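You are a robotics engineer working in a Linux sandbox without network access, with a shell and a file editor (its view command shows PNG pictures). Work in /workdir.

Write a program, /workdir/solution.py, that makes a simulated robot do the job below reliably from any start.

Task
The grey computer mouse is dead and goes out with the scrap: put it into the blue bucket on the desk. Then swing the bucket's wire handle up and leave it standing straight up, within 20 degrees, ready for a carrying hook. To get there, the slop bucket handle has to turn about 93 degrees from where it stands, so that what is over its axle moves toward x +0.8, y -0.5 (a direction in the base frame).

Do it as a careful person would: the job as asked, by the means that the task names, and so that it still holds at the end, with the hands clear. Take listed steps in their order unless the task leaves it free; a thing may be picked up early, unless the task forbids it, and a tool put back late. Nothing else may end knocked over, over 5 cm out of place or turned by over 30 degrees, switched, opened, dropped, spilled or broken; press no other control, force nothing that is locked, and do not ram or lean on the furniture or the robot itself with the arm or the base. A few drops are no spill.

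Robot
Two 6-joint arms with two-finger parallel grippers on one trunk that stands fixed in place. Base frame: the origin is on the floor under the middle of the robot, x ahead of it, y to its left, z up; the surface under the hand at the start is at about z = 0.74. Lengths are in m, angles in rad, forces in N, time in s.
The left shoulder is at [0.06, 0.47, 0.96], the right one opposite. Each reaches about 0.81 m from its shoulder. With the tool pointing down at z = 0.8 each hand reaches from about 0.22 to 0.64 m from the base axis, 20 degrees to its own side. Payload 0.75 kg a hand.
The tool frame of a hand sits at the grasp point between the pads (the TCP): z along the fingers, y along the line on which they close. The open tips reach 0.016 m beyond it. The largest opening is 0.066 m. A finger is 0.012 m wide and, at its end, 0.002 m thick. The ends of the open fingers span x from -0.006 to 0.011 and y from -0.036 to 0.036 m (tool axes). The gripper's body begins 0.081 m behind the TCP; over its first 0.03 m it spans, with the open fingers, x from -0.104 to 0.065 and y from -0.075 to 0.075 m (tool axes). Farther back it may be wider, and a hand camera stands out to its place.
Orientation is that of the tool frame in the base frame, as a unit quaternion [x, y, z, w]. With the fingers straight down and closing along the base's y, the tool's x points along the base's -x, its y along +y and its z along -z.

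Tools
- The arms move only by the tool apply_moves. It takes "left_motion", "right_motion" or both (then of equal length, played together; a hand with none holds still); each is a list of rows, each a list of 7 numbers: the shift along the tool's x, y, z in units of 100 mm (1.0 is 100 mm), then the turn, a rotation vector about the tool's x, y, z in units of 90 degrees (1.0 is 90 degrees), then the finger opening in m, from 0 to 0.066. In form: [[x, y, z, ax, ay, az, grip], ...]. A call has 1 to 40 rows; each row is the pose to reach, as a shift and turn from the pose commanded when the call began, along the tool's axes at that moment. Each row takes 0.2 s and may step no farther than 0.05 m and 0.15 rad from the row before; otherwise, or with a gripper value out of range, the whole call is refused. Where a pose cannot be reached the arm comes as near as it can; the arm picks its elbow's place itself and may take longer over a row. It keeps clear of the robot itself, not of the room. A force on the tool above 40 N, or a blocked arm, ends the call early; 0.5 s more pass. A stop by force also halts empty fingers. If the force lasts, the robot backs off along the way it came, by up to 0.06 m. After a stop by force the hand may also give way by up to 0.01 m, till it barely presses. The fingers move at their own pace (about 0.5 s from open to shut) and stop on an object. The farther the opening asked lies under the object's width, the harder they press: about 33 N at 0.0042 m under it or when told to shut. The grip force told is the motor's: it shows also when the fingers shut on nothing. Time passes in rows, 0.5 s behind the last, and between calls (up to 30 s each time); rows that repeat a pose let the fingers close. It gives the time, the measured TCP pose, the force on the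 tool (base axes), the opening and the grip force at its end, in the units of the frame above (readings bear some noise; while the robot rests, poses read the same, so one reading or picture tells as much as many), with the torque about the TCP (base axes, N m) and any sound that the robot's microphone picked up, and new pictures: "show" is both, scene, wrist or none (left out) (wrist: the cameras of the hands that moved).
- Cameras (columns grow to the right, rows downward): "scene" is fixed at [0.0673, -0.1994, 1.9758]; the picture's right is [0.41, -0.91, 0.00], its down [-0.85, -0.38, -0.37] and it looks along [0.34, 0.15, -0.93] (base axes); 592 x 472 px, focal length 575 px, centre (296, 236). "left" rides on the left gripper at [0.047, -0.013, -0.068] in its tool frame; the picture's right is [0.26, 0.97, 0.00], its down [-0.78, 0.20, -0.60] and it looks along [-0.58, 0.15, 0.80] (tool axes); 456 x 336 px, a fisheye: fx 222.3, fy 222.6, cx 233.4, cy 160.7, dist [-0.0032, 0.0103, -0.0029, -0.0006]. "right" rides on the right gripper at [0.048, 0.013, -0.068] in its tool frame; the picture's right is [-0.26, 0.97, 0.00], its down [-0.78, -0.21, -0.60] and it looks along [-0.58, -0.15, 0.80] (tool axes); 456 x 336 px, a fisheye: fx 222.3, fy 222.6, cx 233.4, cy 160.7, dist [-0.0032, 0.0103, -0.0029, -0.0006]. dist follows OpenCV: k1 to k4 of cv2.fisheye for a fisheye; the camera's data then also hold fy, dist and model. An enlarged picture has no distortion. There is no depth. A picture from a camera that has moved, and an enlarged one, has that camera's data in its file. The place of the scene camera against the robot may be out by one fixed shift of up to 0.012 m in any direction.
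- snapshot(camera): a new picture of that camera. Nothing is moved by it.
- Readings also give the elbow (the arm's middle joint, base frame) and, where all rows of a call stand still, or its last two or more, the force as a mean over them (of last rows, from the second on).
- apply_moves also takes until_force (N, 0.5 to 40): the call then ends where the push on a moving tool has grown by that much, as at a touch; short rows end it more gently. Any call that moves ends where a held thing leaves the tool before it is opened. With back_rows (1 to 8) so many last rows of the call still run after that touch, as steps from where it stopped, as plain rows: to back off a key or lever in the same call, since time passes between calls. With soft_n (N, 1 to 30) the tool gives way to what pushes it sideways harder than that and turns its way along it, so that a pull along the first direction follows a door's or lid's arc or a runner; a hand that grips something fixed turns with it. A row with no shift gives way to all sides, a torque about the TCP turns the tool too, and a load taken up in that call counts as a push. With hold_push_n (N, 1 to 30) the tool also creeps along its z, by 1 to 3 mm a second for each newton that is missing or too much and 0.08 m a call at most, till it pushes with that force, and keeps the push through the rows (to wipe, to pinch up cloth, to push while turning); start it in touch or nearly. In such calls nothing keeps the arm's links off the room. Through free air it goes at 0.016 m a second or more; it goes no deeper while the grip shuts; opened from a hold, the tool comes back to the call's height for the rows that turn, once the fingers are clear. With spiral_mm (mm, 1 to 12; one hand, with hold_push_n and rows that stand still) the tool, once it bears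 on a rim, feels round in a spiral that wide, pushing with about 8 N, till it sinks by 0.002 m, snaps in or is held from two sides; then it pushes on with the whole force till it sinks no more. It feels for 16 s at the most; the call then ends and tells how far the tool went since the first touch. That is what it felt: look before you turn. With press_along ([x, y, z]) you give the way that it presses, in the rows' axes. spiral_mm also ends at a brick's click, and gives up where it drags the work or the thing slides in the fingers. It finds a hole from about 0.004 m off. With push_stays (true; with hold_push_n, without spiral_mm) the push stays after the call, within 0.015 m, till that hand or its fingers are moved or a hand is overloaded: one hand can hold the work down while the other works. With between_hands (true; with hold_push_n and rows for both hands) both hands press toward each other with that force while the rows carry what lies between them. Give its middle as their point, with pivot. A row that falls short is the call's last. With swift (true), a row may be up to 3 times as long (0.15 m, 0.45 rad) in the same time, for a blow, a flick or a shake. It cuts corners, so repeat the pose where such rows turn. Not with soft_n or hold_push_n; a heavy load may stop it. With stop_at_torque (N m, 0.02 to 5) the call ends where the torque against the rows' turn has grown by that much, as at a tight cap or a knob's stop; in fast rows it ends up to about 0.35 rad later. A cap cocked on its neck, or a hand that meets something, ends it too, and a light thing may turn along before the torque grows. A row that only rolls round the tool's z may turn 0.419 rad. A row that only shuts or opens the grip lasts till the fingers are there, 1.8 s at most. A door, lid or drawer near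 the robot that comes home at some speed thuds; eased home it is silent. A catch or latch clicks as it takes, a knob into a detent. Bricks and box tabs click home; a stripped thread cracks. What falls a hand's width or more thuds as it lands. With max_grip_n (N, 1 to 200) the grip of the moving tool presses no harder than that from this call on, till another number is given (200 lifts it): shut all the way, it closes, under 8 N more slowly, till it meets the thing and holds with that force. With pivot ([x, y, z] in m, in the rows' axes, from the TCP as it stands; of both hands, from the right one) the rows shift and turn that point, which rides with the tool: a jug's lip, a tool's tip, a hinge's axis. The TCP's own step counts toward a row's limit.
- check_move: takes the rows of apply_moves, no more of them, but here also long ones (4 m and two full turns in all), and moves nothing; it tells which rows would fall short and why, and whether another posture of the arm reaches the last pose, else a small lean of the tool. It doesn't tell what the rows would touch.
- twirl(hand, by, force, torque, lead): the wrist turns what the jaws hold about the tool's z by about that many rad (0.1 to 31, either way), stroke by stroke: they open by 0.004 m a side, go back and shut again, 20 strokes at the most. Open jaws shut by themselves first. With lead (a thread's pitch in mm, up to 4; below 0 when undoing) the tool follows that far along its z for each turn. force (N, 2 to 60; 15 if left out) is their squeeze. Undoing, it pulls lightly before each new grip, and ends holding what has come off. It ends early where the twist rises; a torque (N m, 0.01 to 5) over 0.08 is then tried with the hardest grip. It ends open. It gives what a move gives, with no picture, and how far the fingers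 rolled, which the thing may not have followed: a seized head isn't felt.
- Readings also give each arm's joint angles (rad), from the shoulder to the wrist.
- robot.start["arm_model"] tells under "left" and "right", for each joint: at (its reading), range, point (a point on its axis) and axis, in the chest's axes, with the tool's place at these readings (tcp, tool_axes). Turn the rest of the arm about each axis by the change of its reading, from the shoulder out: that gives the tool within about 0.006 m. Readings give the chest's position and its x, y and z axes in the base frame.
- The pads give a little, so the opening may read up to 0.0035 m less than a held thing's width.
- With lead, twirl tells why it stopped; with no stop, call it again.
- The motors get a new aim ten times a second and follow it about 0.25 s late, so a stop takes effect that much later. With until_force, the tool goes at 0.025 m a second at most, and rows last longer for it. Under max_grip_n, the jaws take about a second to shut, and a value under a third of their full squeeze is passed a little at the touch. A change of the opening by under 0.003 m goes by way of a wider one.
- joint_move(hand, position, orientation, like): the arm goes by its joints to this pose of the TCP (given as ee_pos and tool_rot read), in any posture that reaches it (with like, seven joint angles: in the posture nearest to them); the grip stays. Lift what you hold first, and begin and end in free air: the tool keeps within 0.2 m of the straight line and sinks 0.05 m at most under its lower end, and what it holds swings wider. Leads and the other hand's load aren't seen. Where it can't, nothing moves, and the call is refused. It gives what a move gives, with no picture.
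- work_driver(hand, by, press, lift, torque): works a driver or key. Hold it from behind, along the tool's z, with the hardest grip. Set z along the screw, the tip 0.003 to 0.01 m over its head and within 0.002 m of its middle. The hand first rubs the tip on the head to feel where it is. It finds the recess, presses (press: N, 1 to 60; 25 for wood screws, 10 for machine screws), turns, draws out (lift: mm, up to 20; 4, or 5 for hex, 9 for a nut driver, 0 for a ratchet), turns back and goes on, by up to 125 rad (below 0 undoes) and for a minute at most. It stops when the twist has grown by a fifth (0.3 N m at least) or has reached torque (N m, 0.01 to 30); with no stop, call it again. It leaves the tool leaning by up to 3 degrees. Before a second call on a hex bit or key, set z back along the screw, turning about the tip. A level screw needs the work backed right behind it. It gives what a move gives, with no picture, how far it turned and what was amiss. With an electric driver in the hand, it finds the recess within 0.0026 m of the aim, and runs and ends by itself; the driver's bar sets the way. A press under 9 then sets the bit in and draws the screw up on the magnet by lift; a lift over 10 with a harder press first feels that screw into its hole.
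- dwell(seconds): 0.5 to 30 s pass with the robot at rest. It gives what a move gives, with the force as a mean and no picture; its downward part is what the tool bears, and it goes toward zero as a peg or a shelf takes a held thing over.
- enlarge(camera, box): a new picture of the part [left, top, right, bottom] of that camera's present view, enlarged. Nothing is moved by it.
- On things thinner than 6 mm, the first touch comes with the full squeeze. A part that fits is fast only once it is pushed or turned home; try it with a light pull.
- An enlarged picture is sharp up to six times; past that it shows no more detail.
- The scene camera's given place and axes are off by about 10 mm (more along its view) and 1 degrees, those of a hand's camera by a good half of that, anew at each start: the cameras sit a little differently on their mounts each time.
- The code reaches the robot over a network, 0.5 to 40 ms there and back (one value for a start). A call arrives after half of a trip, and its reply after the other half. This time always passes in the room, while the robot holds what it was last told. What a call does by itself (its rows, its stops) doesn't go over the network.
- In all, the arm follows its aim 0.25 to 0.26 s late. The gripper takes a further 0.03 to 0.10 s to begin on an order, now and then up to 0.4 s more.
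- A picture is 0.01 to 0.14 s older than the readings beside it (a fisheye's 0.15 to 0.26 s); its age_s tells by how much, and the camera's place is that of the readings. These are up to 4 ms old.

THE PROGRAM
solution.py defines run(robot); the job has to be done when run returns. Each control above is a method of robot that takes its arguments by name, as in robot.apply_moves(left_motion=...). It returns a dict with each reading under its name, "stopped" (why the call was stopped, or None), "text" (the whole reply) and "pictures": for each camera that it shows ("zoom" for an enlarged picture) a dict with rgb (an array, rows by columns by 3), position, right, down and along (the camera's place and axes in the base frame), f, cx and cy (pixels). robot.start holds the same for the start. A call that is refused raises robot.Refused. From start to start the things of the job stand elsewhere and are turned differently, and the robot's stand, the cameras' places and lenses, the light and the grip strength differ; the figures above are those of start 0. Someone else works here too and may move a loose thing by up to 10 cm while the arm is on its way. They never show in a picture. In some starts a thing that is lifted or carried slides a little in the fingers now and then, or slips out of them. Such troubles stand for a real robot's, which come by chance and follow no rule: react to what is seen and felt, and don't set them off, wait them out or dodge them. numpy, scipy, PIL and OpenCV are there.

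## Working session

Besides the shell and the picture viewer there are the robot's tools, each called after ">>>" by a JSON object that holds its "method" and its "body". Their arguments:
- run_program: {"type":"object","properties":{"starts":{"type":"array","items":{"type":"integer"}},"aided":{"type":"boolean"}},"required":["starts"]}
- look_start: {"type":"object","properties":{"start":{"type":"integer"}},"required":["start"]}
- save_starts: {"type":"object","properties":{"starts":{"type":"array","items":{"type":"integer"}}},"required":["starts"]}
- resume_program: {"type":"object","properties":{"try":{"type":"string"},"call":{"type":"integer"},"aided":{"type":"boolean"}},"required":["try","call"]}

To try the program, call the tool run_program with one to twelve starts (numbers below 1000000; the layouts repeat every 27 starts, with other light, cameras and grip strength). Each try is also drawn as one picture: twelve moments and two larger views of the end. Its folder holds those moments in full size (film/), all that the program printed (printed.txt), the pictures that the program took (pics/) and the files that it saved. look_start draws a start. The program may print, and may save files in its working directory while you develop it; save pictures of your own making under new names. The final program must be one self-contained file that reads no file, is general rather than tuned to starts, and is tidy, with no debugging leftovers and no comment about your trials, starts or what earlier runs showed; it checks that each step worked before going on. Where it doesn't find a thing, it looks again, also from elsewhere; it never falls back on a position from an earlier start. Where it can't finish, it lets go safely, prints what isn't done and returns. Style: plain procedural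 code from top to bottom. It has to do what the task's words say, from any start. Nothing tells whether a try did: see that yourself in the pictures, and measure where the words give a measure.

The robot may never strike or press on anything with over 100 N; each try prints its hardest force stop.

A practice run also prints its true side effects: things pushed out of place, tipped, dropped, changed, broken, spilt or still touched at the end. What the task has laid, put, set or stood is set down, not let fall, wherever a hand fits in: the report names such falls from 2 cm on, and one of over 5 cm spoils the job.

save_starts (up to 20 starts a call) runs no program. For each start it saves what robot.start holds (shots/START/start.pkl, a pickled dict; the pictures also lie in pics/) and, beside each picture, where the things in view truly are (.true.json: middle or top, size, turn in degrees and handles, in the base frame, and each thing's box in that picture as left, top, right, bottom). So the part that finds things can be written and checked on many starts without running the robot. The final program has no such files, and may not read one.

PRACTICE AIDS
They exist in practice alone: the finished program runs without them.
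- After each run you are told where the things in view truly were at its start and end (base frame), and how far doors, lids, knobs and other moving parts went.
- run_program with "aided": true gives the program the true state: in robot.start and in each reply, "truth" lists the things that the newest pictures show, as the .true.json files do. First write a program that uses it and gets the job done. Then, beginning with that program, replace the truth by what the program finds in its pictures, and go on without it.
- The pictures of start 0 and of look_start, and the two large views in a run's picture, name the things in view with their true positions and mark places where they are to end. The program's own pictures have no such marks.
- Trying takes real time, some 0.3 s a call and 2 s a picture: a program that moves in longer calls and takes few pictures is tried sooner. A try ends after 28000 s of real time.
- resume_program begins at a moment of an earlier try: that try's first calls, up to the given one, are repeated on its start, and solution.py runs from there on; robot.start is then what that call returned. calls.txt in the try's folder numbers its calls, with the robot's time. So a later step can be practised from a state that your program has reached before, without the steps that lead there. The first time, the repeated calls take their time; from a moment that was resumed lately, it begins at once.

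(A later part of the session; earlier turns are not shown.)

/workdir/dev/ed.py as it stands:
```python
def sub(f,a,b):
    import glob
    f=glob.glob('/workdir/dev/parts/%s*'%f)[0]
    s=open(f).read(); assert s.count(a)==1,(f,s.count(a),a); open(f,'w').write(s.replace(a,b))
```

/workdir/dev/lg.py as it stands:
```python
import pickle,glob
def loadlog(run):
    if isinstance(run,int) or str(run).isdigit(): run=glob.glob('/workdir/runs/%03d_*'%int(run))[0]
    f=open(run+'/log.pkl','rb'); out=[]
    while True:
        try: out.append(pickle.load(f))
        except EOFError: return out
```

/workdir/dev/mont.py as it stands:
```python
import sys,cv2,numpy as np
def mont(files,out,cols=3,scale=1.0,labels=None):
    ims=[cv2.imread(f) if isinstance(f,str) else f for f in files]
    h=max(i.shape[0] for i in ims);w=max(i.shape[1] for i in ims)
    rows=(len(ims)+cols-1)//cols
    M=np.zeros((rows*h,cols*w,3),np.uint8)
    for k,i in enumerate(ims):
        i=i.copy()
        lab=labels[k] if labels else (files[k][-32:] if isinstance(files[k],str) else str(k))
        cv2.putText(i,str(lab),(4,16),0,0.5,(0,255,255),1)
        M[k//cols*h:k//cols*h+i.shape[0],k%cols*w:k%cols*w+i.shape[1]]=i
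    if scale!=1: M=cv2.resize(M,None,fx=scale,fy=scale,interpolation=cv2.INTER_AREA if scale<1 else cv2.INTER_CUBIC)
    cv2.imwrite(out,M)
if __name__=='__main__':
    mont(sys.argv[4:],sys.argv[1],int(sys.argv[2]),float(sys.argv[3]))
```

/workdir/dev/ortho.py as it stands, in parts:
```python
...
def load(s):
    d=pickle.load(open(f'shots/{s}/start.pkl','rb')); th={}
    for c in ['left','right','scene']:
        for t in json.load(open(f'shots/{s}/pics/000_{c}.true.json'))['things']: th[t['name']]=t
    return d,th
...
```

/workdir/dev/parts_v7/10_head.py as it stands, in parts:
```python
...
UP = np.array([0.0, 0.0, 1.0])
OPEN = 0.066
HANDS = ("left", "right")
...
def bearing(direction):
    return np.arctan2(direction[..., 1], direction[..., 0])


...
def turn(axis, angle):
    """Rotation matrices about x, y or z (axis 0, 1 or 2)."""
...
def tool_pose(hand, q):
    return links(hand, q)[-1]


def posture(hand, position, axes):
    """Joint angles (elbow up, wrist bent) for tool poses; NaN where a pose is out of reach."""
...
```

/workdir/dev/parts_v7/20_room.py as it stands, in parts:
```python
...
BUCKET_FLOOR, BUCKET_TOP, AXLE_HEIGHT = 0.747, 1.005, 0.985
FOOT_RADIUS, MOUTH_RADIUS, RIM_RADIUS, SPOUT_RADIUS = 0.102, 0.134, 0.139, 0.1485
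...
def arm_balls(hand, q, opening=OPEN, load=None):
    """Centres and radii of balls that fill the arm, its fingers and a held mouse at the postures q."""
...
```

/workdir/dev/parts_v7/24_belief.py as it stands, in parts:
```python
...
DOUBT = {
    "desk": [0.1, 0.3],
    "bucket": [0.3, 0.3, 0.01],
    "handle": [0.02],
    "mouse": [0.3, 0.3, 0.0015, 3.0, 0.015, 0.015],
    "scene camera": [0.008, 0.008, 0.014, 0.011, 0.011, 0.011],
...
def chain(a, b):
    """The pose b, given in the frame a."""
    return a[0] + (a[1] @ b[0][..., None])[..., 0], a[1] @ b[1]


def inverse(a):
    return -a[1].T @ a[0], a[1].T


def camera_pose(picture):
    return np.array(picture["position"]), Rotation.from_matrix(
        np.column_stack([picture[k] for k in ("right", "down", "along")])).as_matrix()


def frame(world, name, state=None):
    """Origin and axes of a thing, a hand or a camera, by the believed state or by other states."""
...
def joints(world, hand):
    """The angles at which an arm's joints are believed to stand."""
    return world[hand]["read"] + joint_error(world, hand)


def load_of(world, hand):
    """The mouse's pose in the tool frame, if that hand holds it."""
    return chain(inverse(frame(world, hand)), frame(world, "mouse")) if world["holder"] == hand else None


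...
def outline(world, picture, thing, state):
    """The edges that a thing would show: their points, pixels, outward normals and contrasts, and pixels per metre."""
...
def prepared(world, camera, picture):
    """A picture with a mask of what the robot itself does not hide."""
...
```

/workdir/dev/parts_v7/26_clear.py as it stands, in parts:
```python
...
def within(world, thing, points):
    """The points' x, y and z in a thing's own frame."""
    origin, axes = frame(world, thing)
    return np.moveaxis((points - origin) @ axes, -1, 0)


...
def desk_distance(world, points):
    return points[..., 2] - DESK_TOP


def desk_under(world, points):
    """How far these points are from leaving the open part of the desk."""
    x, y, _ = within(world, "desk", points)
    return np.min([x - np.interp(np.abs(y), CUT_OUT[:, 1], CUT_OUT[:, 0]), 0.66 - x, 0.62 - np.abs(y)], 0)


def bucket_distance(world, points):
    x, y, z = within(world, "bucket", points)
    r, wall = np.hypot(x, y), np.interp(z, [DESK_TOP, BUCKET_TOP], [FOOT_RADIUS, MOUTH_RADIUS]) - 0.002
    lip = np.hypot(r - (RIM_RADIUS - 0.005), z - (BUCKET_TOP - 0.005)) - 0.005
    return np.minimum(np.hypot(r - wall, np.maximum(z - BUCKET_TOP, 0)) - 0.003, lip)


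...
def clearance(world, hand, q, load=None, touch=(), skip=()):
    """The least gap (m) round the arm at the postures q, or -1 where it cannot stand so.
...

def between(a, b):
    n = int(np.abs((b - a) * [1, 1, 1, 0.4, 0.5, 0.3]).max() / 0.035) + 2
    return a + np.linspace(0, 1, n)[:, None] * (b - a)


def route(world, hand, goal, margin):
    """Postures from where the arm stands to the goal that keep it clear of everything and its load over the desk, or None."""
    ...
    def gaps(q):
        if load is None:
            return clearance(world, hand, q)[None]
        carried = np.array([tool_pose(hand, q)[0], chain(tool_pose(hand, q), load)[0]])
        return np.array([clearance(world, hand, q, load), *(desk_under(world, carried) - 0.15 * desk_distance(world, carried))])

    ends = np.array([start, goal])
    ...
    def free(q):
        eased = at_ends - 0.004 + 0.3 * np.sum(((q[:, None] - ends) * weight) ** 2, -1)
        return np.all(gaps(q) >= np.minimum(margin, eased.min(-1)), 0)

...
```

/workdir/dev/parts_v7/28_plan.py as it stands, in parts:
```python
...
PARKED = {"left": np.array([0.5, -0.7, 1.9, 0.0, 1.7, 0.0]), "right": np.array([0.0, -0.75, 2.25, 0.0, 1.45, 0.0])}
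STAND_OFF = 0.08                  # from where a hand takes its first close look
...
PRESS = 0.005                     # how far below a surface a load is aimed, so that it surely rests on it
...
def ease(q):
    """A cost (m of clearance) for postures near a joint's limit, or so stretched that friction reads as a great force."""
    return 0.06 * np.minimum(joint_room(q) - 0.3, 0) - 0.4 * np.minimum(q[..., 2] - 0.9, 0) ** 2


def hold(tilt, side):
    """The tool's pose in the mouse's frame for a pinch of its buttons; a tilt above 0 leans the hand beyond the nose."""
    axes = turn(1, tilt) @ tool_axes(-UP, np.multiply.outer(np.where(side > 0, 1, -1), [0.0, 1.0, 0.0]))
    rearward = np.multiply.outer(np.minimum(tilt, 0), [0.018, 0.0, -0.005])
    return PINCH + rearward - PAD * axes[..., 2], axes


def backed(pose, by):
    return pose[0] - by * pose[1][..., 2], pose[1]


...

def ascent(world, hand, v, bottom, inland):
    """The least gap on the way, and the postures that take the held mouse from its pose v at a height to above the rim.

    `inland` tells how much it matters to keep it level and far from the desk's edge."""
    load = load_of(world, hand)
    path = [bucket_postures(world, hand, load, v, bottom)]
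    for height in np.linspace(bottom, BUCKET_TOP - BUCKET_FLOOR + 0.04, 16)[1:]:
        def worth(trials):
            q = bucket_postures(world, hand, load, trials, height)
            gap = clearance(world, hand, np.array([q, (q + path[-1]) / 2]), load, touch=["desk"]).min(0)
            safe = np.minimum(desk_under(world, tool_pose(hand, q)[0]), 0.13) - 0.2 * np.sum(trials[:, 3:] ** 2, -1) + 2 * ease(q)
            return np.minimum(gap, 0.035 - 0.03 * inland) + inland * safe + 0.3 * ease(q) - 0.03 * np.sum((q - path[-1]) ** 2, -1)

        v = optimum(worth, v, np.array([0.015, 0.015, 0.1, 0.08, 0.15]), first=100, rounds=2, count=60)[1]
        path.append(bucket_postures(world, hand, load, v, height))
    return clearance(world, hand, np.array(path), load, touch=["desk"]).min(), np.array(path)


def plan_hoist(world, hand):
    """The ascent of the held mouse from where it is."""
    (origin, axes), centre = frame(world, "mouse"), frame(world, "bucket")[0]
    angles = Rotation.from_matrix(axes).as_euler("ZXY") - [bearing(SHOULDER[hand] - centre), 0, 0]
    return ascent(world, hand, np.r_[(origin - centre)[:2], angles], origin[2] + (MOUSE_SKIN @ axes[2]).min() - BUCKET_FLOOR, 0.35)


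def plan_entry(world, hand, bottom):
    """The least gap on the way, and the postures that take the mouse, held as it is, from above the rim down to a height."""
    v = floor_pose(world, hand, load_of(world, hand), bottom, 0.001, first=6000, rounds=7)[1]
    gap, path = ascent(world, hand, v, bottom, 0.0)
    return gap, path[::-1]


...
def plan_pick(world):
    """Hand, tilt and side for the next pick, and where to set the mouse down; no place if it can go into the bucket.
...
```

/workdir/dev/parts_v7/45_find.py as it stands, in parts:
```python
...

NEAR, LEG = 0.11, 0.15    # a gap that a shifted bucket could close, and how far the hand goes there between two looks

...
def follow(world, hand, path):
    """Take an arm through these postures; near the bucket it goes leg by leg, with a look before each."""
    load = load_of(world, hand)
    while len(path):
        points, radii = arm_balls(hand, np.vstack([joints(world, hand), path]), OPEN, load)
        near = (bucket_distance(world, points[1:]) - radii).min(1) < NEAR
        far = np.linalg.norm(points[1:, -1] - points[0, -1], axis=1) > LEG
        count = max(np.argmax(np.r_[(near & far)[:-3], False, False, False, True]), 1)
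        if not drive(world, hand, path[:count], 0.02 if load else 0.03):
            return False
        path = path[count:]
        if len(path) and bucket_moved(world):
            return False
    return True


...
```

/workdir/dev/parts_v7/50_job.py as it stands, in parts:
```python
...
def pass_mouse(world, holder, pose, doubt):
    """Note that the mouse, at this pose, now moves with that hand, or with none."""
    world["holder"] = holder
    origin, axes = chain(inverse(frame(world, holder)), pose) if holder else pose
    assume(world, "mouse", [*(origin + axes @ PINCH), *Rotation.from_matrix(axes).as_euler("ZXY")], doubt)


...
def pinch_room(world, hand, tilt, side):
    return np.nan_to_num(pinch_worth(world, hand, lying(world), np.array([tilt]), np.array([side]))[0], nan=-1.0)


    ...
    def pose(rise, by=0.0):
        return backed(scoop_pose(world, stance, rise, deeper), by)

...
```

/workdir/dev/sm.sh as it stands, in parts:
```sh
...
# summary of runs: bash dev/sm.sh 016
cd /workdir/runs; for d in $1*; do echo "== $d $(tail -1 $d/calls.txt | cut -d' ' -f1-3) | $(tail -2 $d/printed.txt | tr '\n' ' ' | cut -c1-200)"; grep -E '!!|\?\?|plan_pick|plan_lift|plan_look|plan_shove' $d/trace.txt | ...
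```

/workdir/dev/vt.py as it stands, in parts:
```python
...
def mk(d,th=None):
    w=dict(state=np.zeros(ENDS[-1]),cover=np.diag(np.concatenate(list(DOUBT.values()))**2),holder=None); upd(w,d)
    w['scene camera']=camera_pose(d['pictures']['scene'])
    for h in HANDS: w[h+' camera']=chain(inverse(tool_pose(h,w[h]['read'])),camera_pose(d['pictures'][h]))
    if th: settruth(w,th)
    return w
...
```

```bash
cd /workdir && grep -v '^      dq' runs/032_start239/trace.txt | sed -E 's/; the commanded pose.*//; s/\(the readings.*//; s/ +/ /g' | cut -c1-190 | head -135
```

```text
 s1 scene desk ok [0.55, 0.55, 0.26, 0.22, 'n197/339'] [-0.014 0.063] err [-0.014 0.013] 0.2s
 s2 scene bucket ok [0.65, 0.65, 0.65, 0.05, 'n103/119'] [ 0.463 0.106 -0. ] err [-0.014 0.007 -2.339] 0.3s
#5 4.9 survey>park>travel>follow l 9 [0.217 0.555 1.142] F [ 7 2 10] w 0.066 
#6 7.2 survey>park>travel>follow r 9 [ 0.237 -0.47 1.046] F [ 9 -1 8] w 0.0658 
 s3 scene bucket ok [0.66, 0.66, 0.66, 0.66, 'n102/119'] [ 0.464 0.108 -0. ] err [-0.013 0.009 -2.339] 0.3s
 s4 scene handle ok [0.81, 0.81, 'n65/125'] [-0.041] err [0.011] 0.1s
 s8 scene mouse ok [0.74, 0.74, 0.74, 0.32, 'n229/229'] [ 0.493 -0.364 0.761 -0.49 0.007] err [-0.017 0.013 -0.001 -0.001 0.007] 0.4s
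 plan_pick right tilt -29 side -0.3 room 0.034 [ 0.395 -0.125] from [ 0.493 -0.364 -0.49 ]
#17 27.6 move_mouse>pick>travel>follow r 30 [ 0.487 -0.357 0.839] F [-11 -5 4] w 0.0658 
 s9 scene bucket ok [0.79, 0.79, 0.79, 0.79, 'n104/119'] [0.462 0.109 2.335] err [-0.015 0.01 -0.004] 0.3s
 s10 right right ok [0.79, 0.79, 0.79, 0.78, 'n178/272'] [-0. 0.006 -0.002 -0.007 0.002 0.006] 1.7s
 s11 right mouse ok [0.71, 0.69, 0.3, 0.28, 'n210/221'] [ 0.508 -0.379 0.761 -0.49 0.007] err [-0.002 -0.002 -0.001 -0.001 0.007] 0.5s
#22 34.5 move_mouse>pick>glide r 9 [ 0.519 -0.392 0.798] F [-13 -4 5] w 0.0658 
 s12 right mouse ok [0.72, 0.72, 0.72, 0.16, 'n176/176'] [ 0.507 -0.383 0.761 -0.488 0.007] err [-0.003 -0.006 -0.001 0.001 0.007] 0.4s
#25 37.7 move_mouse>pick>glide r 6 [ 0.538 -0.403 0.768] F [-13 -3 6] w 0.0658 
 s13 right mouse ok [0.73, 0.73, 0.73, 0.17, 'n172/172'] [ 0.508 -0.384 0.761 -0.488 0.007] err [-0.002 -0.007 -0.001 0.001 0.007] 0.3s
#28 40.6 move_mouse>pick>fingers r 4 [ 0.539 -0.403 0.768] F [-5 0 5] w 0.0413 
#29 42.9 move_mouse>pick>glide r 6 [ 0.533 -0.398 0.796] F [-5 -1 1] w 0.0 !! stopped in row 6 (right hand): the held thing left the tool
 ?? glide failed right
#30 44.7 move_mouse>put_back>holding>release>fingers r 4 [ 0.533 -0.398 0.796] F [-2 0 -1] w 0.0659 
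 s14 scene bucket ok [0.77, 0.77, 0.77, 0.76, 'n111/119'] [0.474 0.092 2.338] err [-0.003 -0.007 -0.001] 0.3s
#33 52.5 survey>park>travel>follow r 30 [ 0.234 -0.464 1.05 ] F [10 2 6] w 0.0659 
 s15 scene bucket ok [0.79, 0.79, 0.79, 0.78, 'n109/119'] [0.474 0.092 2.338] err [-0.003 -0.007 -0.001] 0.3s
 s16 scene handle ok [0.8, 0.8, 'n65/125'] [-0.052] err [0.] 0.1s
 s18 scene mouse ok [0.73, 0.73, 0.73, 0.31, 'n229/229'] [ 0.508 -0.383 0.761 -0.485 0.007] err [-0.002 -0.006 -0.001 0.004 0.007] 0.6s
 plan_pick right tilt -33 side -0.3 room 0.034 [ 0.4 -0.144] from [ 0.508 -0.383 -0.485]
#40 68.8 move_mouse>pick>travel>follow r 30 [ 0.499 -0.379 0.838] F [-9 -4 5] w 0.0659 
 s19 scene bucket ok [0.78, 0.78, 0.78, 0.78, 'n109/119'] [0.474 0.092 2.337] err [-0.003 -0.007 -0.002] 0.3s
 s20 right mouse ok [0.72, 0.72, 0.72, 0.28, 'n220/220'] [ 0.507 -0.383 0.761 -0.484 0.007] err [-0.003 -0.006 -0.001 0.005 0.007] 0.6s
#45 73.7 move_mouse>pick>glide r 7 [ 0.521 -0.393 0.799] F [-7 -1 6] w 0.0659 
 s21 right mouse ok [0.74, 0.74, 0.74, 0.23, 'n179/179'] [ 0.507 -0.383 0.761 -0.484 0.007] err [-0.003 -0.006 -0.001 0.005 0.007] 0.5s
#48 77.0 move_mouse>pick>glide r 6 [ 0.536 -0.402 0.768] F [-12 -2 7] w 0.0659 
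 s22 right mouse ok [0.72, 0.72, 0.72, 0.16, 'n174/174'] [ 0.508 -0.384 0.761 -0.484 0.007] err [-0.002 -0.007 -0.001 0.005 0.007] 0.6s
#51 80.2 move_mouse>pick>fingers r 4 [ 0.538 -0.402 0.768] F [-12 -4 7] w 0.0412 
#52 81.9 move_mouse>pick>glide r 6 [ 0.532 -0.399 0.795] F [ 15 3 -12] w 0.0412 
#53 88.0 move_mouse>set_down>travel>follow r 27 [ 0.446 -0.211 0.814] F [-15 -10 0] w 0.0412 
 s23 scene bucket ok [0.79, 0.79, 0.78, 0.78, 'n109/119'] [0.474 0.091 2.336] err [-0.003 -0.008 -0.002] 0.4s
#56 93.2 move_mouse>set_down>travel>follow r 16 [ 0.381 -0.122 0.808] F [-14 -10 2] w 0.0412 
#57 95.1 move_mouse>set_down>glide r 7 [ 0.382 -0.12 0.778] F [-20 -18 19] w 0.0412 
#58 96.6 move_mouse>set_down>release>fingers r 4 [ 0.382 -0.119 0.77 ] F [-6 -5 5] w 0.066 
#59 98.9 move_mouse>set_down>back_off><genexpr>>glide r 9 [ 0.416 -0.148 0.836] F [-2 -1 -9] w 0.066 
 s24 right mouse ok [0.69, 0.69, 0.69, 0.26, 'n214/214'] [ 0.404 -0.142 0.761 2.475 0.002] err [ 0.001 -0.007 -0.001 -0.004 0.002] 0.6s
 plan_pick left tilt 40 side -0.1 room 0.028 None from [ 0.404 -0.142 2.475]
#62 105.5 move_mouse>park>travel>follow r 19 [ 0.233 -0.46 1.047] F [10 2 7] w 0.066 
#63 109.3 move_mouse>pick>travel>follow l 15 [0.417 0.328 1.118] F [-8 8 -6] w 0.066 
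 s25 scene bucket ok [0.78, 0.78, 0.78, 0.78, 'n109/119'] [0.475 0.091 2.336] err [-0.002 -0.008 -0.003] 0.3s
#66 112.8 move_mouse>pick>travel>follow l 8 [0.396 0.189 1.106] F [-5 8 -3] w 0.066 
 s26 scene bucket ok [0.78, 0.78, 0.78, 0.78, 'n102/119'] [0.474 0.091 2.336] err [-0.003 -0.008 -0.003] 0.3s
#69 116.3 move_mouse>pick>travel>follow l 8 [0.322 0.068 1.089] F [-4 13 -3] w 0.066 
 s27 scene bucket ok [0.78, 0.78, 0.78, 0.78, 'n106/119'] [0.474 0.091 2.335] err [-0.003 -0.008 -0.003] 0.4s
#72 119.8 move_mouse>pick>travel>follow l 8 [ 0.258 -0.016 0.997] F [-4 12 -1] w 0.066 
 s28 scene bucket ok [0.78, 0.78, 0.78, 0.78, 'n109/119'] [0.474 0.091 2.335] err [-0.003 -0.008 -0.004] 0.3s
#75 123.3 move_mouse>pick>travel>follow l 8 [ 0.297 -0.075 0.87 ] F [-5 15 4] w 0.066 
 s29 scene bucket ok [0.79, 0.78, 0.78, 0.78, 'n109/119'] [0.474 0.091 2.335] err [-0.003 -0.008 -0.004] 0.3s
#78 126.4 move_mouse>pick>travel>follow l 6 [ 0.327 -0.086 0.825] F [ 0 -2 6] w 0.066 
 s30 scene bucket ok [0.79, 0.79, 0.78, 0.78, 'n104/119'] [0.474 0.091 2.335] err [-0.003 -0.008 -0.004] 0.2s
 s31 left left ok [0.81, 0.8, 0.8, 0.8, 'n178/272'] [-0.001 0.001 0.005 -0.003 -0.003 0.006] 2.3s
 s32 left mouse ok [0.59, 0.58, 0.28, 0.27, 'n222/222'] [ 0.402 -0.137 0.761 2.48 0.005] err [-0.001 -0.002 -0.001 0.002 0.005] 0.6s
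#83 133.7 move_mouse>pick>glide l 8 [ 0.354 -0.089 0.794] F [-7 15 5] w 0.066 
 s33 left mouse ok [0.56, 0.55, 0.55, 0.29, 'n200/200'] [ 0.402 -0.137 0.762 2.48 0.007] err [-0.001 -0.002 -0. 0.001 0.007] 0.6s
#86 137.1 move_mouse>pick>glide l 6 [ 0.372 -0.103 0.767] F [-8 18 6] w 0.066 
 s34 left mouse ok [0.62, 0.62, 0.39, 0.32, 'n177/179'] [ 0.402 -0.137 0.762 2.482 0.009] err [-0.001 -0.002 -0. 0.003 0.009] 0.5s
#89 140.2 move_mouse>pick>fingers l 4 [ 0.374 -0.104 0.768] F [-4 10 6] w 0.0416 
#90 141.9 move_mouse>pick>glide l 6 [ 0.367 -0.099 0.793] F [ 9 -21 -11] w 0.0416 
 s35 left mouse ok [0.6, 0.6, 0.6, 0.59, 'n125/179'] [ 0.397 -0.133 0.788 2.488 0.028] err [ 0. -0.003 0.001 -0.007 0.011] 0.4s
 plan_entry 0.020 pitch 33 0.6s
#93 146.7 move_mouse>lay_in_bucket>over_bucket>hoist>follow l 11 [ 0.412 -0.151 0.91 ] F [-5 11 2] w 0.0 !! stopped in row 10 (left hand): the held thing left the tool
#96 149.4 move_mouse>lay_in_bucket>over_bucket>holding>release>fingers l 4 [ 0.414 -0.15 0.909] F [-8 17 1] w 0.0663 
 s36 scene bucket ok [0.79, 0.79, 0.79, 0.78, 'n107/119'] [0.474 0.094 2.334] err [-0.003 -0.005 -0.005] 0.3s
#99 153.5 survey>park>travel>follow l 10 [ 0.436 -0.108 1.053] F [ 11 -21 0] w 0.0663 
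 s37 scene bucket ok [0.78, 0.78, 0.78, 0.78, 'n98/119'] [0.474 0.094 2.334] err [-0.003 -0.005 -0.005] 0.3s
#102 156.9 survey>park>travel>follow l 8 [0.498 0.002 1.117] F [ 13 -16 2] w 0.0663 
 s38 scene bucket ok [0.76, 0.76, 0.76, 0.76, 'n71/119'] [0.474 0.094 2.334] err [-0.003 -0.005 -0.005] 0.3s
#105 164.6 survey>park>travel>follow l 29 [0.205 0.556 1.132] F [9 2 7] w 0.0663 
 s39 scene bucket ok [0.79, 0.79, 0.79, 0.78, 'n109/119'] [0.474 0.094 2.334] err [-0.003 -0.005 -0.005] 0.3s
 s40 scene handle ok [0.75, 0.75, 'n64/125'] [-0.054] err [-0.002] 0.1s
 s42 scene mouse ok [0.67, 0.66, 0.66, 0.26, 'n226/226'] [ 0.393 -0.121 0.761 2.359 0.008] err [-0.004 -0.001 -0.001 -0.014 -0.062] 0.5s
 plan_pick left tilt 37 side -0.1 room 0.016 None from [ 0.393 -0.121 2.359]
#112 176.2 move_mouse>pick>travel>follow l 15 [0.404 0.296 1.127] F [-10 7 -7] w 0.0663 
 s43 scene bucket ok [0.79, 0.79, 0.79, 0.79, 'n109/119'] [0.474 0.094 2.336] err [-0.003 -0.005 -0.003] 0.3s
#115 179.6 move_mouse>pick>travel>follow l 8 [0.382 0.157 1.104] F [-9 11 -6] w 0.0663 
 s44 scene bucket ok [0.79, 0.79, 0.79, 0.79, 'n89/119'] [0.474 0.094 2.336] err [-0.003 -0.005 -0.003] 0.3s
#118 183.1 move_mouse>pick>travel>follow l 8 [0.312 0.037 1.076] F [-6 14 -5] w 0.0663 
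 s45 scene bucket ok [0.78, 0.78, 0.78, 0.78, 'n109/119'] [0.474 0.094 2.336] err [-0.003 -0.005 -0.003] 0.3s
#121 186.8 move_mouse>pick>travel>follow l 9 [ 0.217 -0.052 0.992] F [ 0 -3 5] w 0.0663 
 s46 scene bucket ok [0.79, 0.79, 0.79, 0.79, 'n109/119'] [0.474 0.094 2.336] err [-0.003 -0.005 -0.003] 0.2s
#124 190.6 move_mouse>pick>travel>follow l 10 [ 0.305 -0.042 0.878] F [ 0 -3 5] w 0.0663 
 s47 scene bucket ok [0.79, 0.79, 0.79, 0.79, 'n109/119'] [0.474 0.094 2.336] err [-0.003 -0.005 -0.003] 0.3s
#127 194.0 move_mouse>pick>travel>follow l 8 [ 0.332 -0.05 0.829] F [ 0 -2 5] w 0.0663 
 s48 scene bucket ok [0.79, 0.79, 0.79, 0.79, 'n96/119'] [0.474 0.094 2.335] err [-0.003 -0.005 -0.003] 0.2s
 s49 left mouse ok [0.54, 0.53, 0.52, 0.32, 'n220/220'] [ 0.394 -0.12 0.761 2.363 0.017] err [-0.003 -0. -0.001 -0.011 -0.053] 0.6s
#132 198.8 move_mouse>pick>glide l 7 [ 0.353 -0.069 0.794] F [-6 14 6] w 0.0663 
 s50 left mouse ok [0.58, 0.58, 0.58, 0.28, 'n202/202'] [ 0.394 -0.12 0.761 2.365 0.022] err [-0.003 0. -0.001 -0.009 -0.048] 0.6s
#135 202.2 move_mouse>pick>glide l 6 [ 0.37 -0.083 0.765] F [-8 18 6] w 0.0663 
 s51 left mouse ok [0.57, 0.57, 0.34, 0.33, 'n177/177'] [ 0.394 -0.12 0.761 2.366 0.026] err [-0.003 0. -0.001 -0.008 -0.044] 0.5s
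#138 205.3 move_mouse>pick>fingers l 4 [ 0.37 -0.084 0.765] F [-7 13 5] w 0.0414 
#139 207.0 move_mouse>pick>glide l 6 [ 0.363 -0.078 0.785] F [ 9 -19 -12] w 0.0414 
 s52 left mouse ok [0.59, 0.58, 0.57, 0.56, 'n136/189'] [ 0.39 -0.114 0.783 2.366 0.092] err [-0.001 -0. 0.002 -0.026 0.04 ] 0.4s
 plan_entry 0.020 pitch 29 0.6s
#142 212.0 move_mouse>lay_in_bucket>over_bucket>hoist>follow l 11 [ 0.415 -0.14 0.894] F [ 5 -11 0] w 0.0 !! stopped in row 11 (left hand): the held thing left the tool
#145 215.2 move_mouse>lay_in_bucket>over_bucket>holding>release>fingers l 4 [ 0.415 -0.14 0.894] F [-5 13 -1] w 0.066 
 s53 scene bucket ok [0.8, 0.8, 0.8, 0.8, 'n104/119'] [0.475 0.095 2.335] err [-0.002 -0.004 -0.004] 0.3s
#148 219.1 survey>park>travel>follow l 9 [ 0.398 -0.14 1.045] F [ 7 -17 -2] w 0.066 
 s54 scene bucket ok [0.8, 0.8, 0.8, 0.8, 'n107/119'] [0.475 0.095 2.335] err [-0.002 -0.004 -0.004] 0.3s
#151 222.6 survey>park>travel>follow l 8 [ 0.471 -0.037 1.112] F [ 13 -21 3] w 0.066 
 s55 scene bucket ok [0.78, 0.78, 0.78, 0.78, 'n86/119'] [0.475 0.095 2.334] err [-0.002 -0.004 -0.005] 0.3s
#154 230.5 survey>park>travel>follow l 30 [0.209 0.561 1.133] F [8 3 7] w 0.066 
 s56 scene bucket ok [0.8, 0.8, 0.8, 0.79, 'n108/119'] [0.475 0.095 2.334] err [-0.002 -0.004 -0.004] 0.3s
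 s57 scene handle ok [0.74, 0.74, 'n63/125'] [-0.056] err [-0.004] 0.1s
 s59 scene mouse ok [0.69, 0.69, 0.69, 0.32, 'n226/226'] [ 0.386 -0.105 0.761 2.402 0.006] err [-0.003 0. -0. -0.024 -0.047] 0.7s
 plan_pick left tilt 37 side -0.7 room 0.017 None from [ 0.386 -0.105 2.402]
#161 243.1 move_mouse>pick>travel>follow l 18 [0.483 0.369 1.115] F [-12 5 -7] w 0.066 
 s60 scene bucket ok [0.79, 0.79, 0.79, 0.79, 'n107/119'] [0.475 0.095 2.335] err [-0.002 -0.004 -0.003] 0.3s
#164 246.6 move_mouse>pick>travel>follow l 8 [0.522 0.228 1.1 ] F [-13 9 -6] w 0.066 
 s61 scene bucket ok [0.81, 0.81, 0.81, 0.81, 'n86/119'] [0.475 0.095 2.335] err [-0.002 -0.004 -0.004] 0.3s
#167 250.0 move_mouse>pick>travel>follow l 8 [0.51 0.09 1.083] F [-11 13 -4] w 0.066 
 s62 scene bucket ok [0.77, 0.77, 0.77, 0.77, 'n91/119'] [0.475 0.095 2.334] err [-0.002 -0.004 -0.004] 0.2s
#170 253.4 move_mouse>pick>travel>follow l 8 [ 0.453 -0.047 1.063] F [-10 18 -3] w 0.066 
 s63 scene bucket ok [0.77, 0.77, 0.76, 0.76, 'n81/119'] [0.475 0.095 2.334] err [-0.002 -0.004 -0.005] 0.3s
#173 256.8 move_mouse>pick>travel>follow l 8 [ 0.369 -0.15 1.043] F [-7 20 -2] w 0.066 
 s64 scene bucket ok [0.8, 0.8, 0.8, 0.8, 'n107/119'] [0.475 0.095 2.334] err [-0.002 -0.004 -0.005] 0.2s
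#176 260.5 move_mouse>pick>travel>follow l 9 [ 0.358 -0.164 0.908] F [-2 4 4] w 0.066 
 s65 scene bucket ok [0.8, 0.8, 0.8, 0.8, 'n107/119'] [0.475 0.095 2.334] err [-0.002 -0.004 -0.005] 0.3s
#179 264.7 move_mouse>pick>travel>follow l 12 [ 0.325 -0.037 0.824] F [ 6 -16 -7] w 0.066 
 s66 scene bucket ok [0.79, 0.79, 0.79, 0.79, 'n94/119'] [0.475 0.095 2.333] err [-0.002 -0.004 -0.005] 0.3s
 s67 left mouse ok [0.55, 0.55, 0.55, 0.25, 'n218/218'] [ 0.386 -0.104 0.761 2.404 0.013] err [-0.003 0.001 -0. -0.022 -0.04 ] 0.6s
#184 269.6 move_mouse>pick>glide l 7 [ 0.346 -0.055 0.795] F [-7 14 6] w 0.066 
 s68 left mouse ok [0.59, 0.59, 0.58, 0.29, 'n202/202'] [ 0.386 -0.104 0.761 2.404 0.016] err [-0.003 0.001 -0. -0.022 -0.036] 0.6s
#187 272.9 move_mouse>pick>glide l 6 [ 0.361 -0.071 0.767] F [-5 8 6] w 0.066 
 s69 left mouse ok [0.6, 0.59, 0.59, 0.31, 'n184/184'] [ 0.386 -0.104 0.761 2.405 0.019] err [-0.003 0.001 -0. -0.021 -0.034] 0.5s
#190 276.0 move_mouse>pick>fingers l 4 [ 0.361 -0.071 0.767] F [-3 8 4] w 0.0415 
#191 277.7 move_mouse>pick>glide l 6 [ 0.355 -0.064 0.786] F [ 9 -16 -12] w 0.0415 
 s70 left mouse ok [0.51, 0.48, 0.47, 0.43, 'n124/178'] [ 0.381 -0.099 0.782 2.395 0.092] err [-0.002 -0.001 0.001 -0.031 0.04 ] 0.4s
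 plan_entry 0.020 pitch 29 0.6s
#194 282.8 move_mouse>lay_in_bucket>over_bucket>hoist>follow l 11 [ 0.405 -0.133 0.898] F [ 2 -8 -8] w 0.0415 
```

```bash
cd /workdir && python - <<'E'
from PIL import Image, ImageDraw
d='runs/029_start239/pics/'
names=['049_zoom','069_scene','078_zoom','082_scene','091_right','097_scene','104_right','107_scene']
W,H=440,350
im=Image.new('RGB',(4*W,2*H))
for k,n in enumerate(names):
    p=Image.open(d+n+'.png').convert('RGB')
    if 'scene' in n: p=p.crop((100,130,440,400))
    p=p.resize((W,H)); ImageDraw.Draw(p).text((5,5),n,fill='yellow'); im.paste(p,(k%4*W,k//4*H))
im.save('dev/m1.png')
exec(open('/workdir/dev/vt.py').read())
import json
dd,th=load(23); w=mk(dd,th)
for n in ['091_right','104_right']:
    j=json.load(open('runs/029_start239/pics/'+n+'.json')); pose=chain(camera_pose(j),inverse(w['right camera'])); q=posture('right',*pose)
    print(n,pose[0],pose[1][:,2],pose[1][:,1],q,backed(pose,-.08)[0])
E
```

```text
091_right [ 0.5066 -0.3256  0.7758] [ 0.1     0.6595 -0.745 ] [-0.9887  0.1497 -0.0002] [ 0.0297  0.6816  1.7673  1.0416  0.8637 -2.1691] [ 0.5146 -0.2728  0.7162]
104_right [ 0.3322 -0.0808  0.8198] [ 0.5633 -0.2039 -0.8007] [ 0.3204  0.9471 -0.0158] [ 1.2151  0.629   1.6183 -0.7672  1.0412  1.9873] [ 0.3772 -0.0972  0.7557]
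```

View /workdir/dev/m1.png

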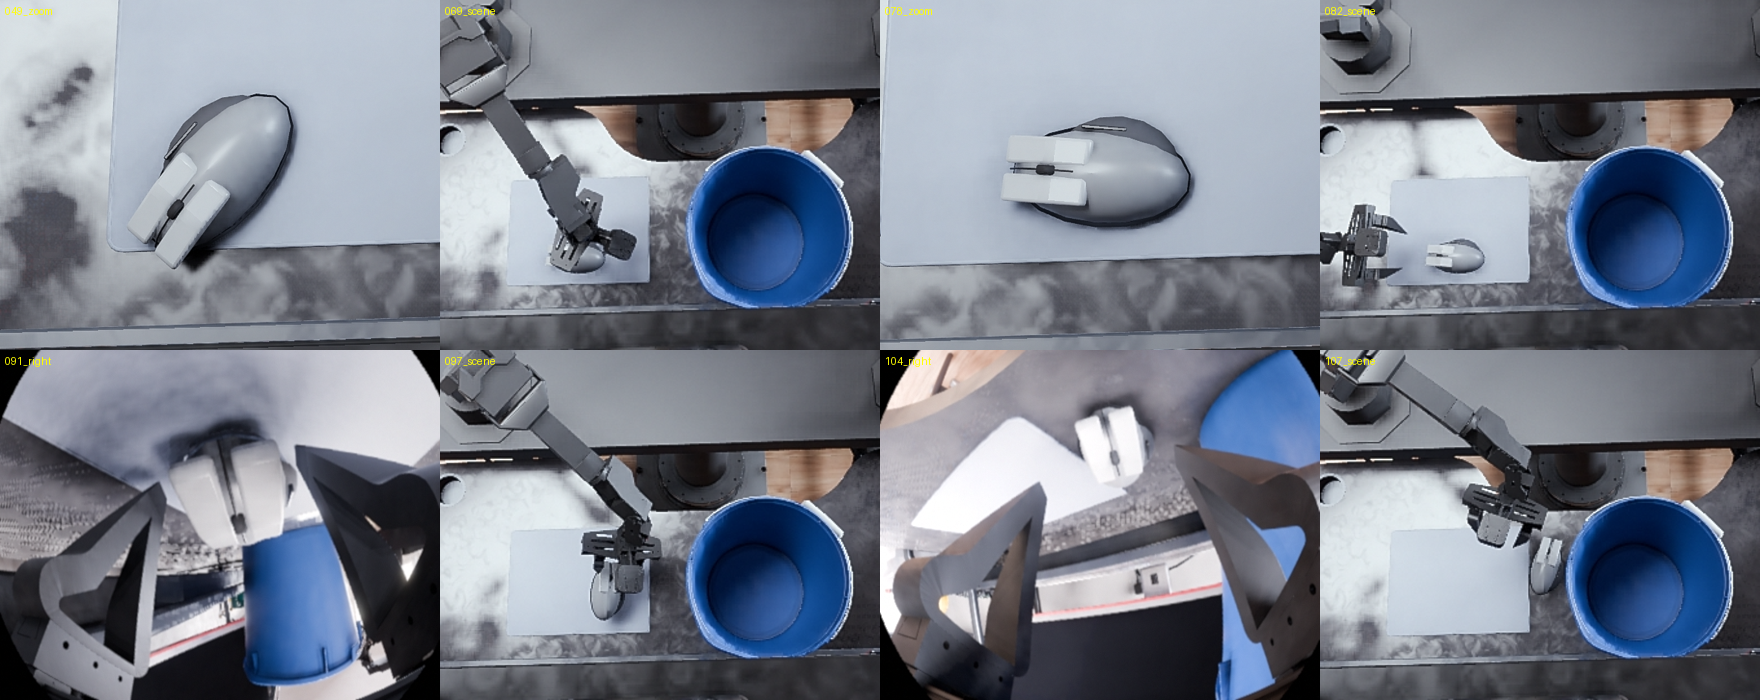

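```bash
cd /workdir && python - <<'E'
exec(open('/workdir/dev/vt.py').read())
def oh(world, points):
    x, y, z = within(world, "bucket", points)
    out, up = np.hypot(x, y) - SPOUT_RADIUS, z - BUCKET_TOP
    return np.where(up > 0, np.hypot(np.maximum(out, 0), up), out)
def gp(w,h,q,load=None):
    P,R=arm_balls(h,q,OPEN,load); return int((bucket_distance(w,P)-R).min(-1)*1000),int((oh(w,P)-R).min(-1)*1000)
d,th=load(23)
for yaw in (-90,-95,-100):
  for xy in ([.51,-.285],[.515,-.295]):
    w=mk(d,th)
    for h in HANDS: w[h]['read']=PARKED[h].copy()
    pass_mouse(w,None,(np.r_[xy,.74],turn(2,np.radians(yaw))),DOUBT['mouse'])
    hand,tilt,side,place=plan_pick(w); print(yaw,xy,hand,int(np.degrees(tilt)),place[0],int(np.degrees(bearing(place[1][:,0]))),'%.3f'%pinch_room(w,hand,tilt,side),end=' ')
    pass_mouse(w,None,place,DOUBT['mouse']); print('%.3f'%pinch_room(w,hand,tilt,side),gp(w,hand,posture(hand,*chain(place,hold(tilt,side)))),end=' -> ')
    hand,tilt,side,p2=plan_pick(w); print(hand,int(np.degrees(tilt)),p2 is None,'%.3f'%pinch_room(w,hand,tilt,side),gp(w,hand,posture(hand,*chain(place,hold(tilt,side)))))
E
```

```text
-90 [0.51, -0.285] right -2 [ 0.4203 -0.1612  0.7415] 137 0.009 0.034 (56, 25) -> left 39 True 0.023 (36, 2)
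-90 [0.515, -0.295] right -2 [ 0.4153 -0.1684  0.7415] 133 0.005 0.034 (65, 34) -> left 40 True 0.023 (39, 5)
-95 [0.51, -0.285] right 9 [ 0.407  -0.1802  0.7415] 128 0.013 0.034 (66, 35) -> left 40 True 0.022 (45, 12)
-95 [0.515, -0.295] right 6 [ 0.4047 -0.154   0.7415] 136 0.008 0.034 (47, 16) -> left 40 True 0.027 (37, 3)
-100 [0.51, -0.285] right 38 [ 0.4252 -0.112   0.7415] 158 0.023 0.034 (35, 1) -> left 39 True 0.025 (35, 1)
-100 [0.515, -0.295] right 37 [ 0.4297 -0.0836  0.7415] 171 0.017 0.034 (35, 0) -> left 38 True 0.024 (36, 0)
```

```bash
cd /workdir && python - <<'E'
exec(open('dev/ed.py').read())
sub('26','''def between(a, b):''','''def rim_gap(world, hand, q, load):
    """The arm's distance from the column that the bucket's rim, ears and spout cover; within it, a rising hand would hook them."""
    points, radii = arm_balls(hand, q, OPEN, load)
    x, y, z = within(world, "bucket", points)
    beyond = np.array([np.hypot(x, y) - SPOUT_RADIUS, z - BUCKET_TOP])
    return (np.hypot(*np.maximum(beyond, 0)) + np.minimum(beyond.max(0), 0) - radii).min(-1)


def between(a, b):''')
sub('26','''        if load is None:
            return clearance(world, hand, q)[None]
        carried = np.array([tool_pose(hand, q)[0], chain(tool_pose(hand, q), load)[0]])
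        return np.array([clearance(world, hand, q, load), *(desk_under(world, carried) - 0.15 * desk_distance(world, carried))])
''','''        rows = [rim_gap(world, hand, q, load), clearance(world, hand, q, load)]
        if load:
            carried = np.array([tool_pose(hand, q)[0], chain(tool_pose(hand, q), load)[0]])
            rows.extend(desk_under(world, carried) - 0.15 * desk_distance(world, carried))
        return np.array(rows)
''')
sub('26','''        eased = at_ends - 0.004 + 0.3 * np.sum(((q[:, None] - ends) * weight) ** 2, -1)
''','''        """Near a cramped end the margin is eased, least so at the bucket."""
        away = np.linalg.norm((q[:, None] - ends) * weight, axis=-1)
        eased = at_ends - 0.004 + 0.3 * away ** 2
        eased[0] += 5 * margin * away
''')
sub('28','''def ascent(world, hand, v, bottom, inland):''','''def ascent(world, hand, v, bottom, merit):''')
sub('28','''    `inland` tells how much it matters to keep it level and far from the desk's edge."""''','''    `merit` rates a step by its pose, its posture and the gap round it."""''')
sub('28','''            safe = np.minimum(desk_under(world, tool_pose(hand, q)[0]), 0.13) - 0.2 * np.sum(trials[:, 3:] ** 2, -1) + 2 * ease(q)
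            return np.minimum(gap, 0.035 - 0.03 * inland) + inland * safe + 0.3 * ease(q) - 0.03 * np.sum((q - path[-1]) ** 2, -1)
''','''            return merit(trials, q, gap) + 0.3 * ease(q) - 0.03 * np.sum((q - path[-1]) ** 2, -1)
''')
sub('28','''    """The ascent of the held mouse from where it is."""
''','''    """The ascent of the held mouse from where it is: level, out from under the rim and far from the desk's edge."""
    def merit(v, q, gap):
        safe = np.minimum(desk_under(world, tool_pose(hand, q)[0]), 0.13) - 0.2 * np.sum(v[:, 3:] ** 2, -1) + 2 * ease(q)
        return np.minimum(gap, 0.025) + np.minimum(rim_gap(world, hand, q, load_of(world, hand)), 0.025) + 0.35 * safe

''')
sub('28','''BUCKET_FLOOR, 0.35)''','''BUCKET_FLOOR, merit)''')
sub('28','''ascent(world, hand, v, bottom, 0.0)''','''ascent(world, hand, v, bottom, lambda v, q, gap: np.minimum(gap, 0.035))''')
sub('45','''        points, radii = arm_balls(hand, np.vstack([joints(world, hand), path]), OPEN, load)
        near = (bucket_distance(world, points[1:]) - radii).min(1) < NEAR
        far = np.linalg.norm(points[1:, -1] - points[0, -1], axis=1) > LEG
''','''        near = rim_gap(world, hand, path, load) < NEAR
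        far = np.linalg.norm(tool_pose(hand, path)[0] - frame(world, hand)[0], axis=1) > LEG
''')
sub('45','NEAR, LEG = 0.11, 0.15','NEAR, LEG = 0.1, 0.15')
E
cat > dev/t17.py <<'E'
# offline: hoist and routes near the bucket on each layout
exec(open('/workdir/dev/vt.py').read())
def rt(w,h,goal):
    t=time.time()
    for mg in (.04,.025,.012):
        r=route(w,h,goal,mg)
        if r is not None:
            P,R=arm_balls(h,r,OPEN,load_of(w,h)); return '%g/%d/%d/%.0fs'%(mg*1000,len(r),1000*(bucket_distance(w,P)-R).min(),time.time()-t)
    return 'NONE'
for s in range(int(sys.argv[1]),27,2):
    d,th=load(s); w=mk(d,th); out=[]
    for h in HANDS: w[h]['read']=PARKED[h].copy()
    hand,tilt,side,place=plan_pick(w)
    if place:
        pose=chain(frame(w,'mouse'),hold(tilt,side)); out.append(rt(w,hand,posture(hand,*backed(pose,STAND_OFF))))
        w[hand]['read']=posture(hand,*pose); pass_mouse(w,hand,frame(w,'mouse'),[.003]*6); w[hand]['read']=posture(hand,pose[0]+.028*UP,pose[1])
        pose=chain(place,hold(tilt,side)); out.append(rt(w,hand,posture(hand,pose[0]+.035*UP,pose[1])))
        pass_mouse(w,None,place,[.003]*6); w[hand]['read']=posture(hand,*backed(pose,STAND_OFF)); out.append(rt(w,hand,PARKED[hand])); w[hand]['read']=PARKED[hand]
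        hand,tilt,side,p2=plan_pick(w)
        if p2: print(s,'again'); continue
    pic=prepared(w,'scene',d['pictures']['scene']); e=outline(w,pic,'mouse',w['state'])
    pose=chain(frame(w,'mouse'),hold(tilt,side)); q=posture(hand,*pose); room=pinch_room(w,hand,tilt,side); out.append('| '+rt(w,hand,posture(hand,*backed(pose,STAND_OFF))))
    m=frame(w,'mouse')
    p,a=backed(pose,0.01); w[hand]['read']=q; pass_mouse(w,hand,frame(w,'mouse'),[.003]*6); w[hand]['read']=posture(hand,p+0.02*UP,a)
    g,path=plan_hoist(w,hand); o=rim_gap(w,hand,path,load_of(w,hand)); en=plan_entry(w,hand,-PRESS)[1]
    w[hand]['read']=path[-1]; out.append(rt(w,hand,en[0]))
    w[hand]['read']=path[3]; pass_mouse(w,None,m,[.003]*6); out.append(rt(w,hand,PARKED[hand]))
    print(s,'vis %.1f'%(len(e['at'])/e['whole']),'hoist %.3f'%g,'oh',(o[::2]*1000).astype(int),'inland',(1000*desk_under(w,tool_pose(hand,path[::3])[0])).astype(int),'q2 %.2f'%path[:,2].min(),*out,flush=True)
E
export OMP_NUM_THREADS=1 OPENBLAS_NUM_THREADS=1; (python dev/t17.py 0 > /tmp/a.txt & python dev/t17.py 1 > /tmp/b.txt; wait); cat /tmp/a.txt /tmp/b.txt | sort -n | sed -E 's/ +/ /g'
```

```text
0 vis 1.0 hoist 0.026 oh [ 3 24 24 24 24 24 25 33] inland [ 63 61 69 73 90 131] q2 0.85 40/31/268/0s 40/27/31/0s 40/44/48/0s | 40/65/44/0s 40/10/43/0s 40/61/49/0s
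1 vis 1.0 hoist 0.026 oh [ 4 25 25 24 25 26 39 49] inland [ 67 94 131 129 130 131] q2 0.84 40/35/278/0s 40/29/87/0s 40/47/125/0s | 40/62/37/0s 40/8/43/0s 40/57/47/0s
2 vis 1.0 hoist 0.032 oh [30 25 29 40 36 41 66 77] inland [ 89 130 132 130 132 131] q2 0.87 40/38/176/0s 40/28/156/0s 40/35/208/0s | 40/60/35/0s 40/11/44/0s 40/55/50/0s
3 vis 1.0 hoist 0.036 oh [29 34 34 28 25 41 50 56] inland [ 93 134 134 132 130 136] q2 0.88 40/38/230/0s 40/26/146/0s 40/43/188/0s | 40/61/37/0s 40/13/42/0s 40/55/50/0s
4 vis 1.0 hoist 0.037 oh [34 39 43 36 35 36 43 48] inland [ 87 132 134 131 136 141] q2 0.90 40/39/234/0s 40/26/149/0s 40/45/193/0s | 40/59/42/0s 40/13/41/0s 40/55/50/0s
5 vis 1.0 hoist 0.031 oh [ 1 26 25 24 25 26 39 56] inland [ 65 121 129 129 127 128] q2 0.85 40/34/174/0s 40/25/73/0s 40/38/108/0s | 40/64/27/1s 40/11/44/0s 40/59/44/0s
6 vis 1.0 hoist 0.026 oh [ 2 26 25 25 25 25 38 40] inland [ 73 99 126 128 128 131] q2 0.83 40/37/193/0s 40/28/101/0s 40/45/137/0s | 40/64/29/0s 40/9/43/0s 40/58/57/0s
7 vis 1.0 hoist 0.035 oh [17 24 25 28 29 30 38 55] inland [ 87 128 132 131 140 130] q2 0.87 40/36/262/0s 40/28/133/0s 40/47/172/0s | 40/62/31/0s 40/14/45/0s 40/58/51/0s
8 vis 1.0 hoist 0.058 oh [71 76 91 81 74 53 59 48] inland [105 131 132 134 132 132] q2 0.87 40/49/228/0s 40/30/183/0s 40/52/216/0s | 40/47/45/0s 40/16/41/0s 40/50/58/0s
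9 vis 0.6 hoist 0.027 oh [ 0 26 29 36 31 36 50 52] inland [ 73 112 129 130 126 132] q2 0.87 40/34/226/0s 40/25/72/0s 40/42/100/0s | 40/64/32/0s 40/10/45/0s 40/58/46/0s
10 vis 1.0 hoist 0.053 oh [45 43 62 84 81 66 74 86] inland [100 131 131 131 132 130] q2 0.90 40/46/170/0s 40/28/141/0s 40/43/216/0s | 40/47/53/0s 40/20/43/0s 40/51/60/0s
11 vis 1.0 hoist 0.026 oh [ 4 24 25 25 26 25 30 33] inland [ 58 68 79 87 110 132] q2 0.86 40/35/238/0s 40/32/61/0s 40/47/98/0s | 40/65/45/0s 40/10/44/0s 40/60/49/0s
12 vis 1.0 hoist 0.039 oh [115 124 127 131 136 139 143 150] inland [125 136 134 133 137 154] q2 1.16 | 40/42/42/0s 40/26/57/0s 40/44/43/0s
13 vis 1.0 hoist 0.034 oh [ 3 25 25 25 25 24 37 46] inland [ 61 81 118 130 130 130] q2 0.84 40/34/275/0s 40/27/70/0s 40/47/107/0s | 40/63/41/0s 40/9/45/0s 40/58/45/0s
14 vis 1.0 hoist 0.054 oh [43 51 71 74 65 63 72 70] inland [100 130 130 131 132 130] q2 0.86 40/41/256/0s 40/32/133/0s 40/42/151/0s | 40/48/47/0s 40/21/46/0s 40/51/59/0s
15 vis 1.0 hoist 0.026 oh [ 2 29 32 25 25 28 43 57] inland [ 80 128 129 136 130 130] q2 0.87 40/34/231/0s 40/26/65/0s 40/44/87/0s | 40/64/33/0s 40/10/44/0s 40/57/49/0s
16 vis 1.0 hoist 0.027 oh [ 1 25 25 26 26 25 34 50] inland [ 75 103 129 129 131 131] q2 0.86 40/34/223/0s 40/30/65/0s 40/43/91/0s | 40/62/36/1s 40/7/45/0s 40/58/49/0s
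17 vis 1.0 hoist 0.026 oh [ 1 25 24 25 25 25 34 41] inland [ 81 96 102 117 131 129] q2 0.83 40/34/257/0s 40/28/88/0s 40/47/125/0s | 40/66/32/0s 40/8/40/0s 40/60/52/0s
18 vis 1.0 hoist 0.025 oh [ 0 25 25 27 32 25 36 34] inland [ 62 68 80 91 102 136] q2 0.86 40/35/231/0s 40/28/82/0s 40/46/119/0s | 40/64/36/0s 40/11/46/0s 40/70/50/1s
19 vis 1.0 hoist 0.040 oh [14 28 31 36 34 42 52 75] inland [ 69 131 130 130 129 130] q2 0.87 40/34/215/0s 40/26/111/0s 40/37/150/0s | 40/63/30/0s 40/13/46/0s 40/58/44/0s
20 vis 1.0 hoist 0.026 oh [ 2 29 28 37 34 27 39 49] inland [ 79 127 134 129 130 130] q2 0.88 40/34/214/0s 40/28/61/0s 40/41/81/0s | 40/62/34/0s 40/9/44/0s 40/57/45/0s
21 vis 1.0 hoist 0.022 oh [11 27 24 24 24 26 42 37] inland [ 92 123 130 130 132 128] q2 0.84 40/37/200/0s 40/27/136/0s 40/43/181/0s | 40/62/20/1s 40/12/45/0s 40/60/46/0s
22 vis 1.0 hoist 0.031 oh [ 0 25 26 25 25 25 33 25] inland [ 49 52 70 81 87 119] q2 0.83 40/32/248/0s 40/29/60/0s 40/36/77/0s | 40/63/31/0s 40/11/45/0s 40/60/45/0s
23 vis 1.0 hoist 0.033 oh [ 2 24 24 24 27 27 39 45] inland [ 71 101 130 128 130 134] q2 0.84 40/33/242/0s 40/30/49/0s 40/44/74/0s | 40/64/42/0s 40/11/44/0s 40/59/50/0s
24 vis 1.0 hoist 0.067 oh [111 117 128 139 138 150 151 161] inland [117 131 131 132 129 131] q2 0.88 40/44/218/0s 40/29/203/0s 40/40/284/0s | 40/47/51/0s 40/17/41/0s 40/50/52/0s
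25 vis 1.0 hoist 0.025 oh [-5 24 25 26 25 26 32 29] inland [36 32 41 59 63 96] q2 0.82 40/32/208/0s 40/33/45/0s 40/33/58/0s | 40/66/32/0s 40/11/40/0s 40/62/50/0s
26 vis 1.0 hoist 0.070 oh [ 59 70 82 102 124 138 140 152] inland [102 131 131 130 131 130] q2 0.88 40/44/239/0s 40/33/202/0s 40/35/290/0s | 40/44/43/0s 40/22/52/0s 40/47/44/0s
```

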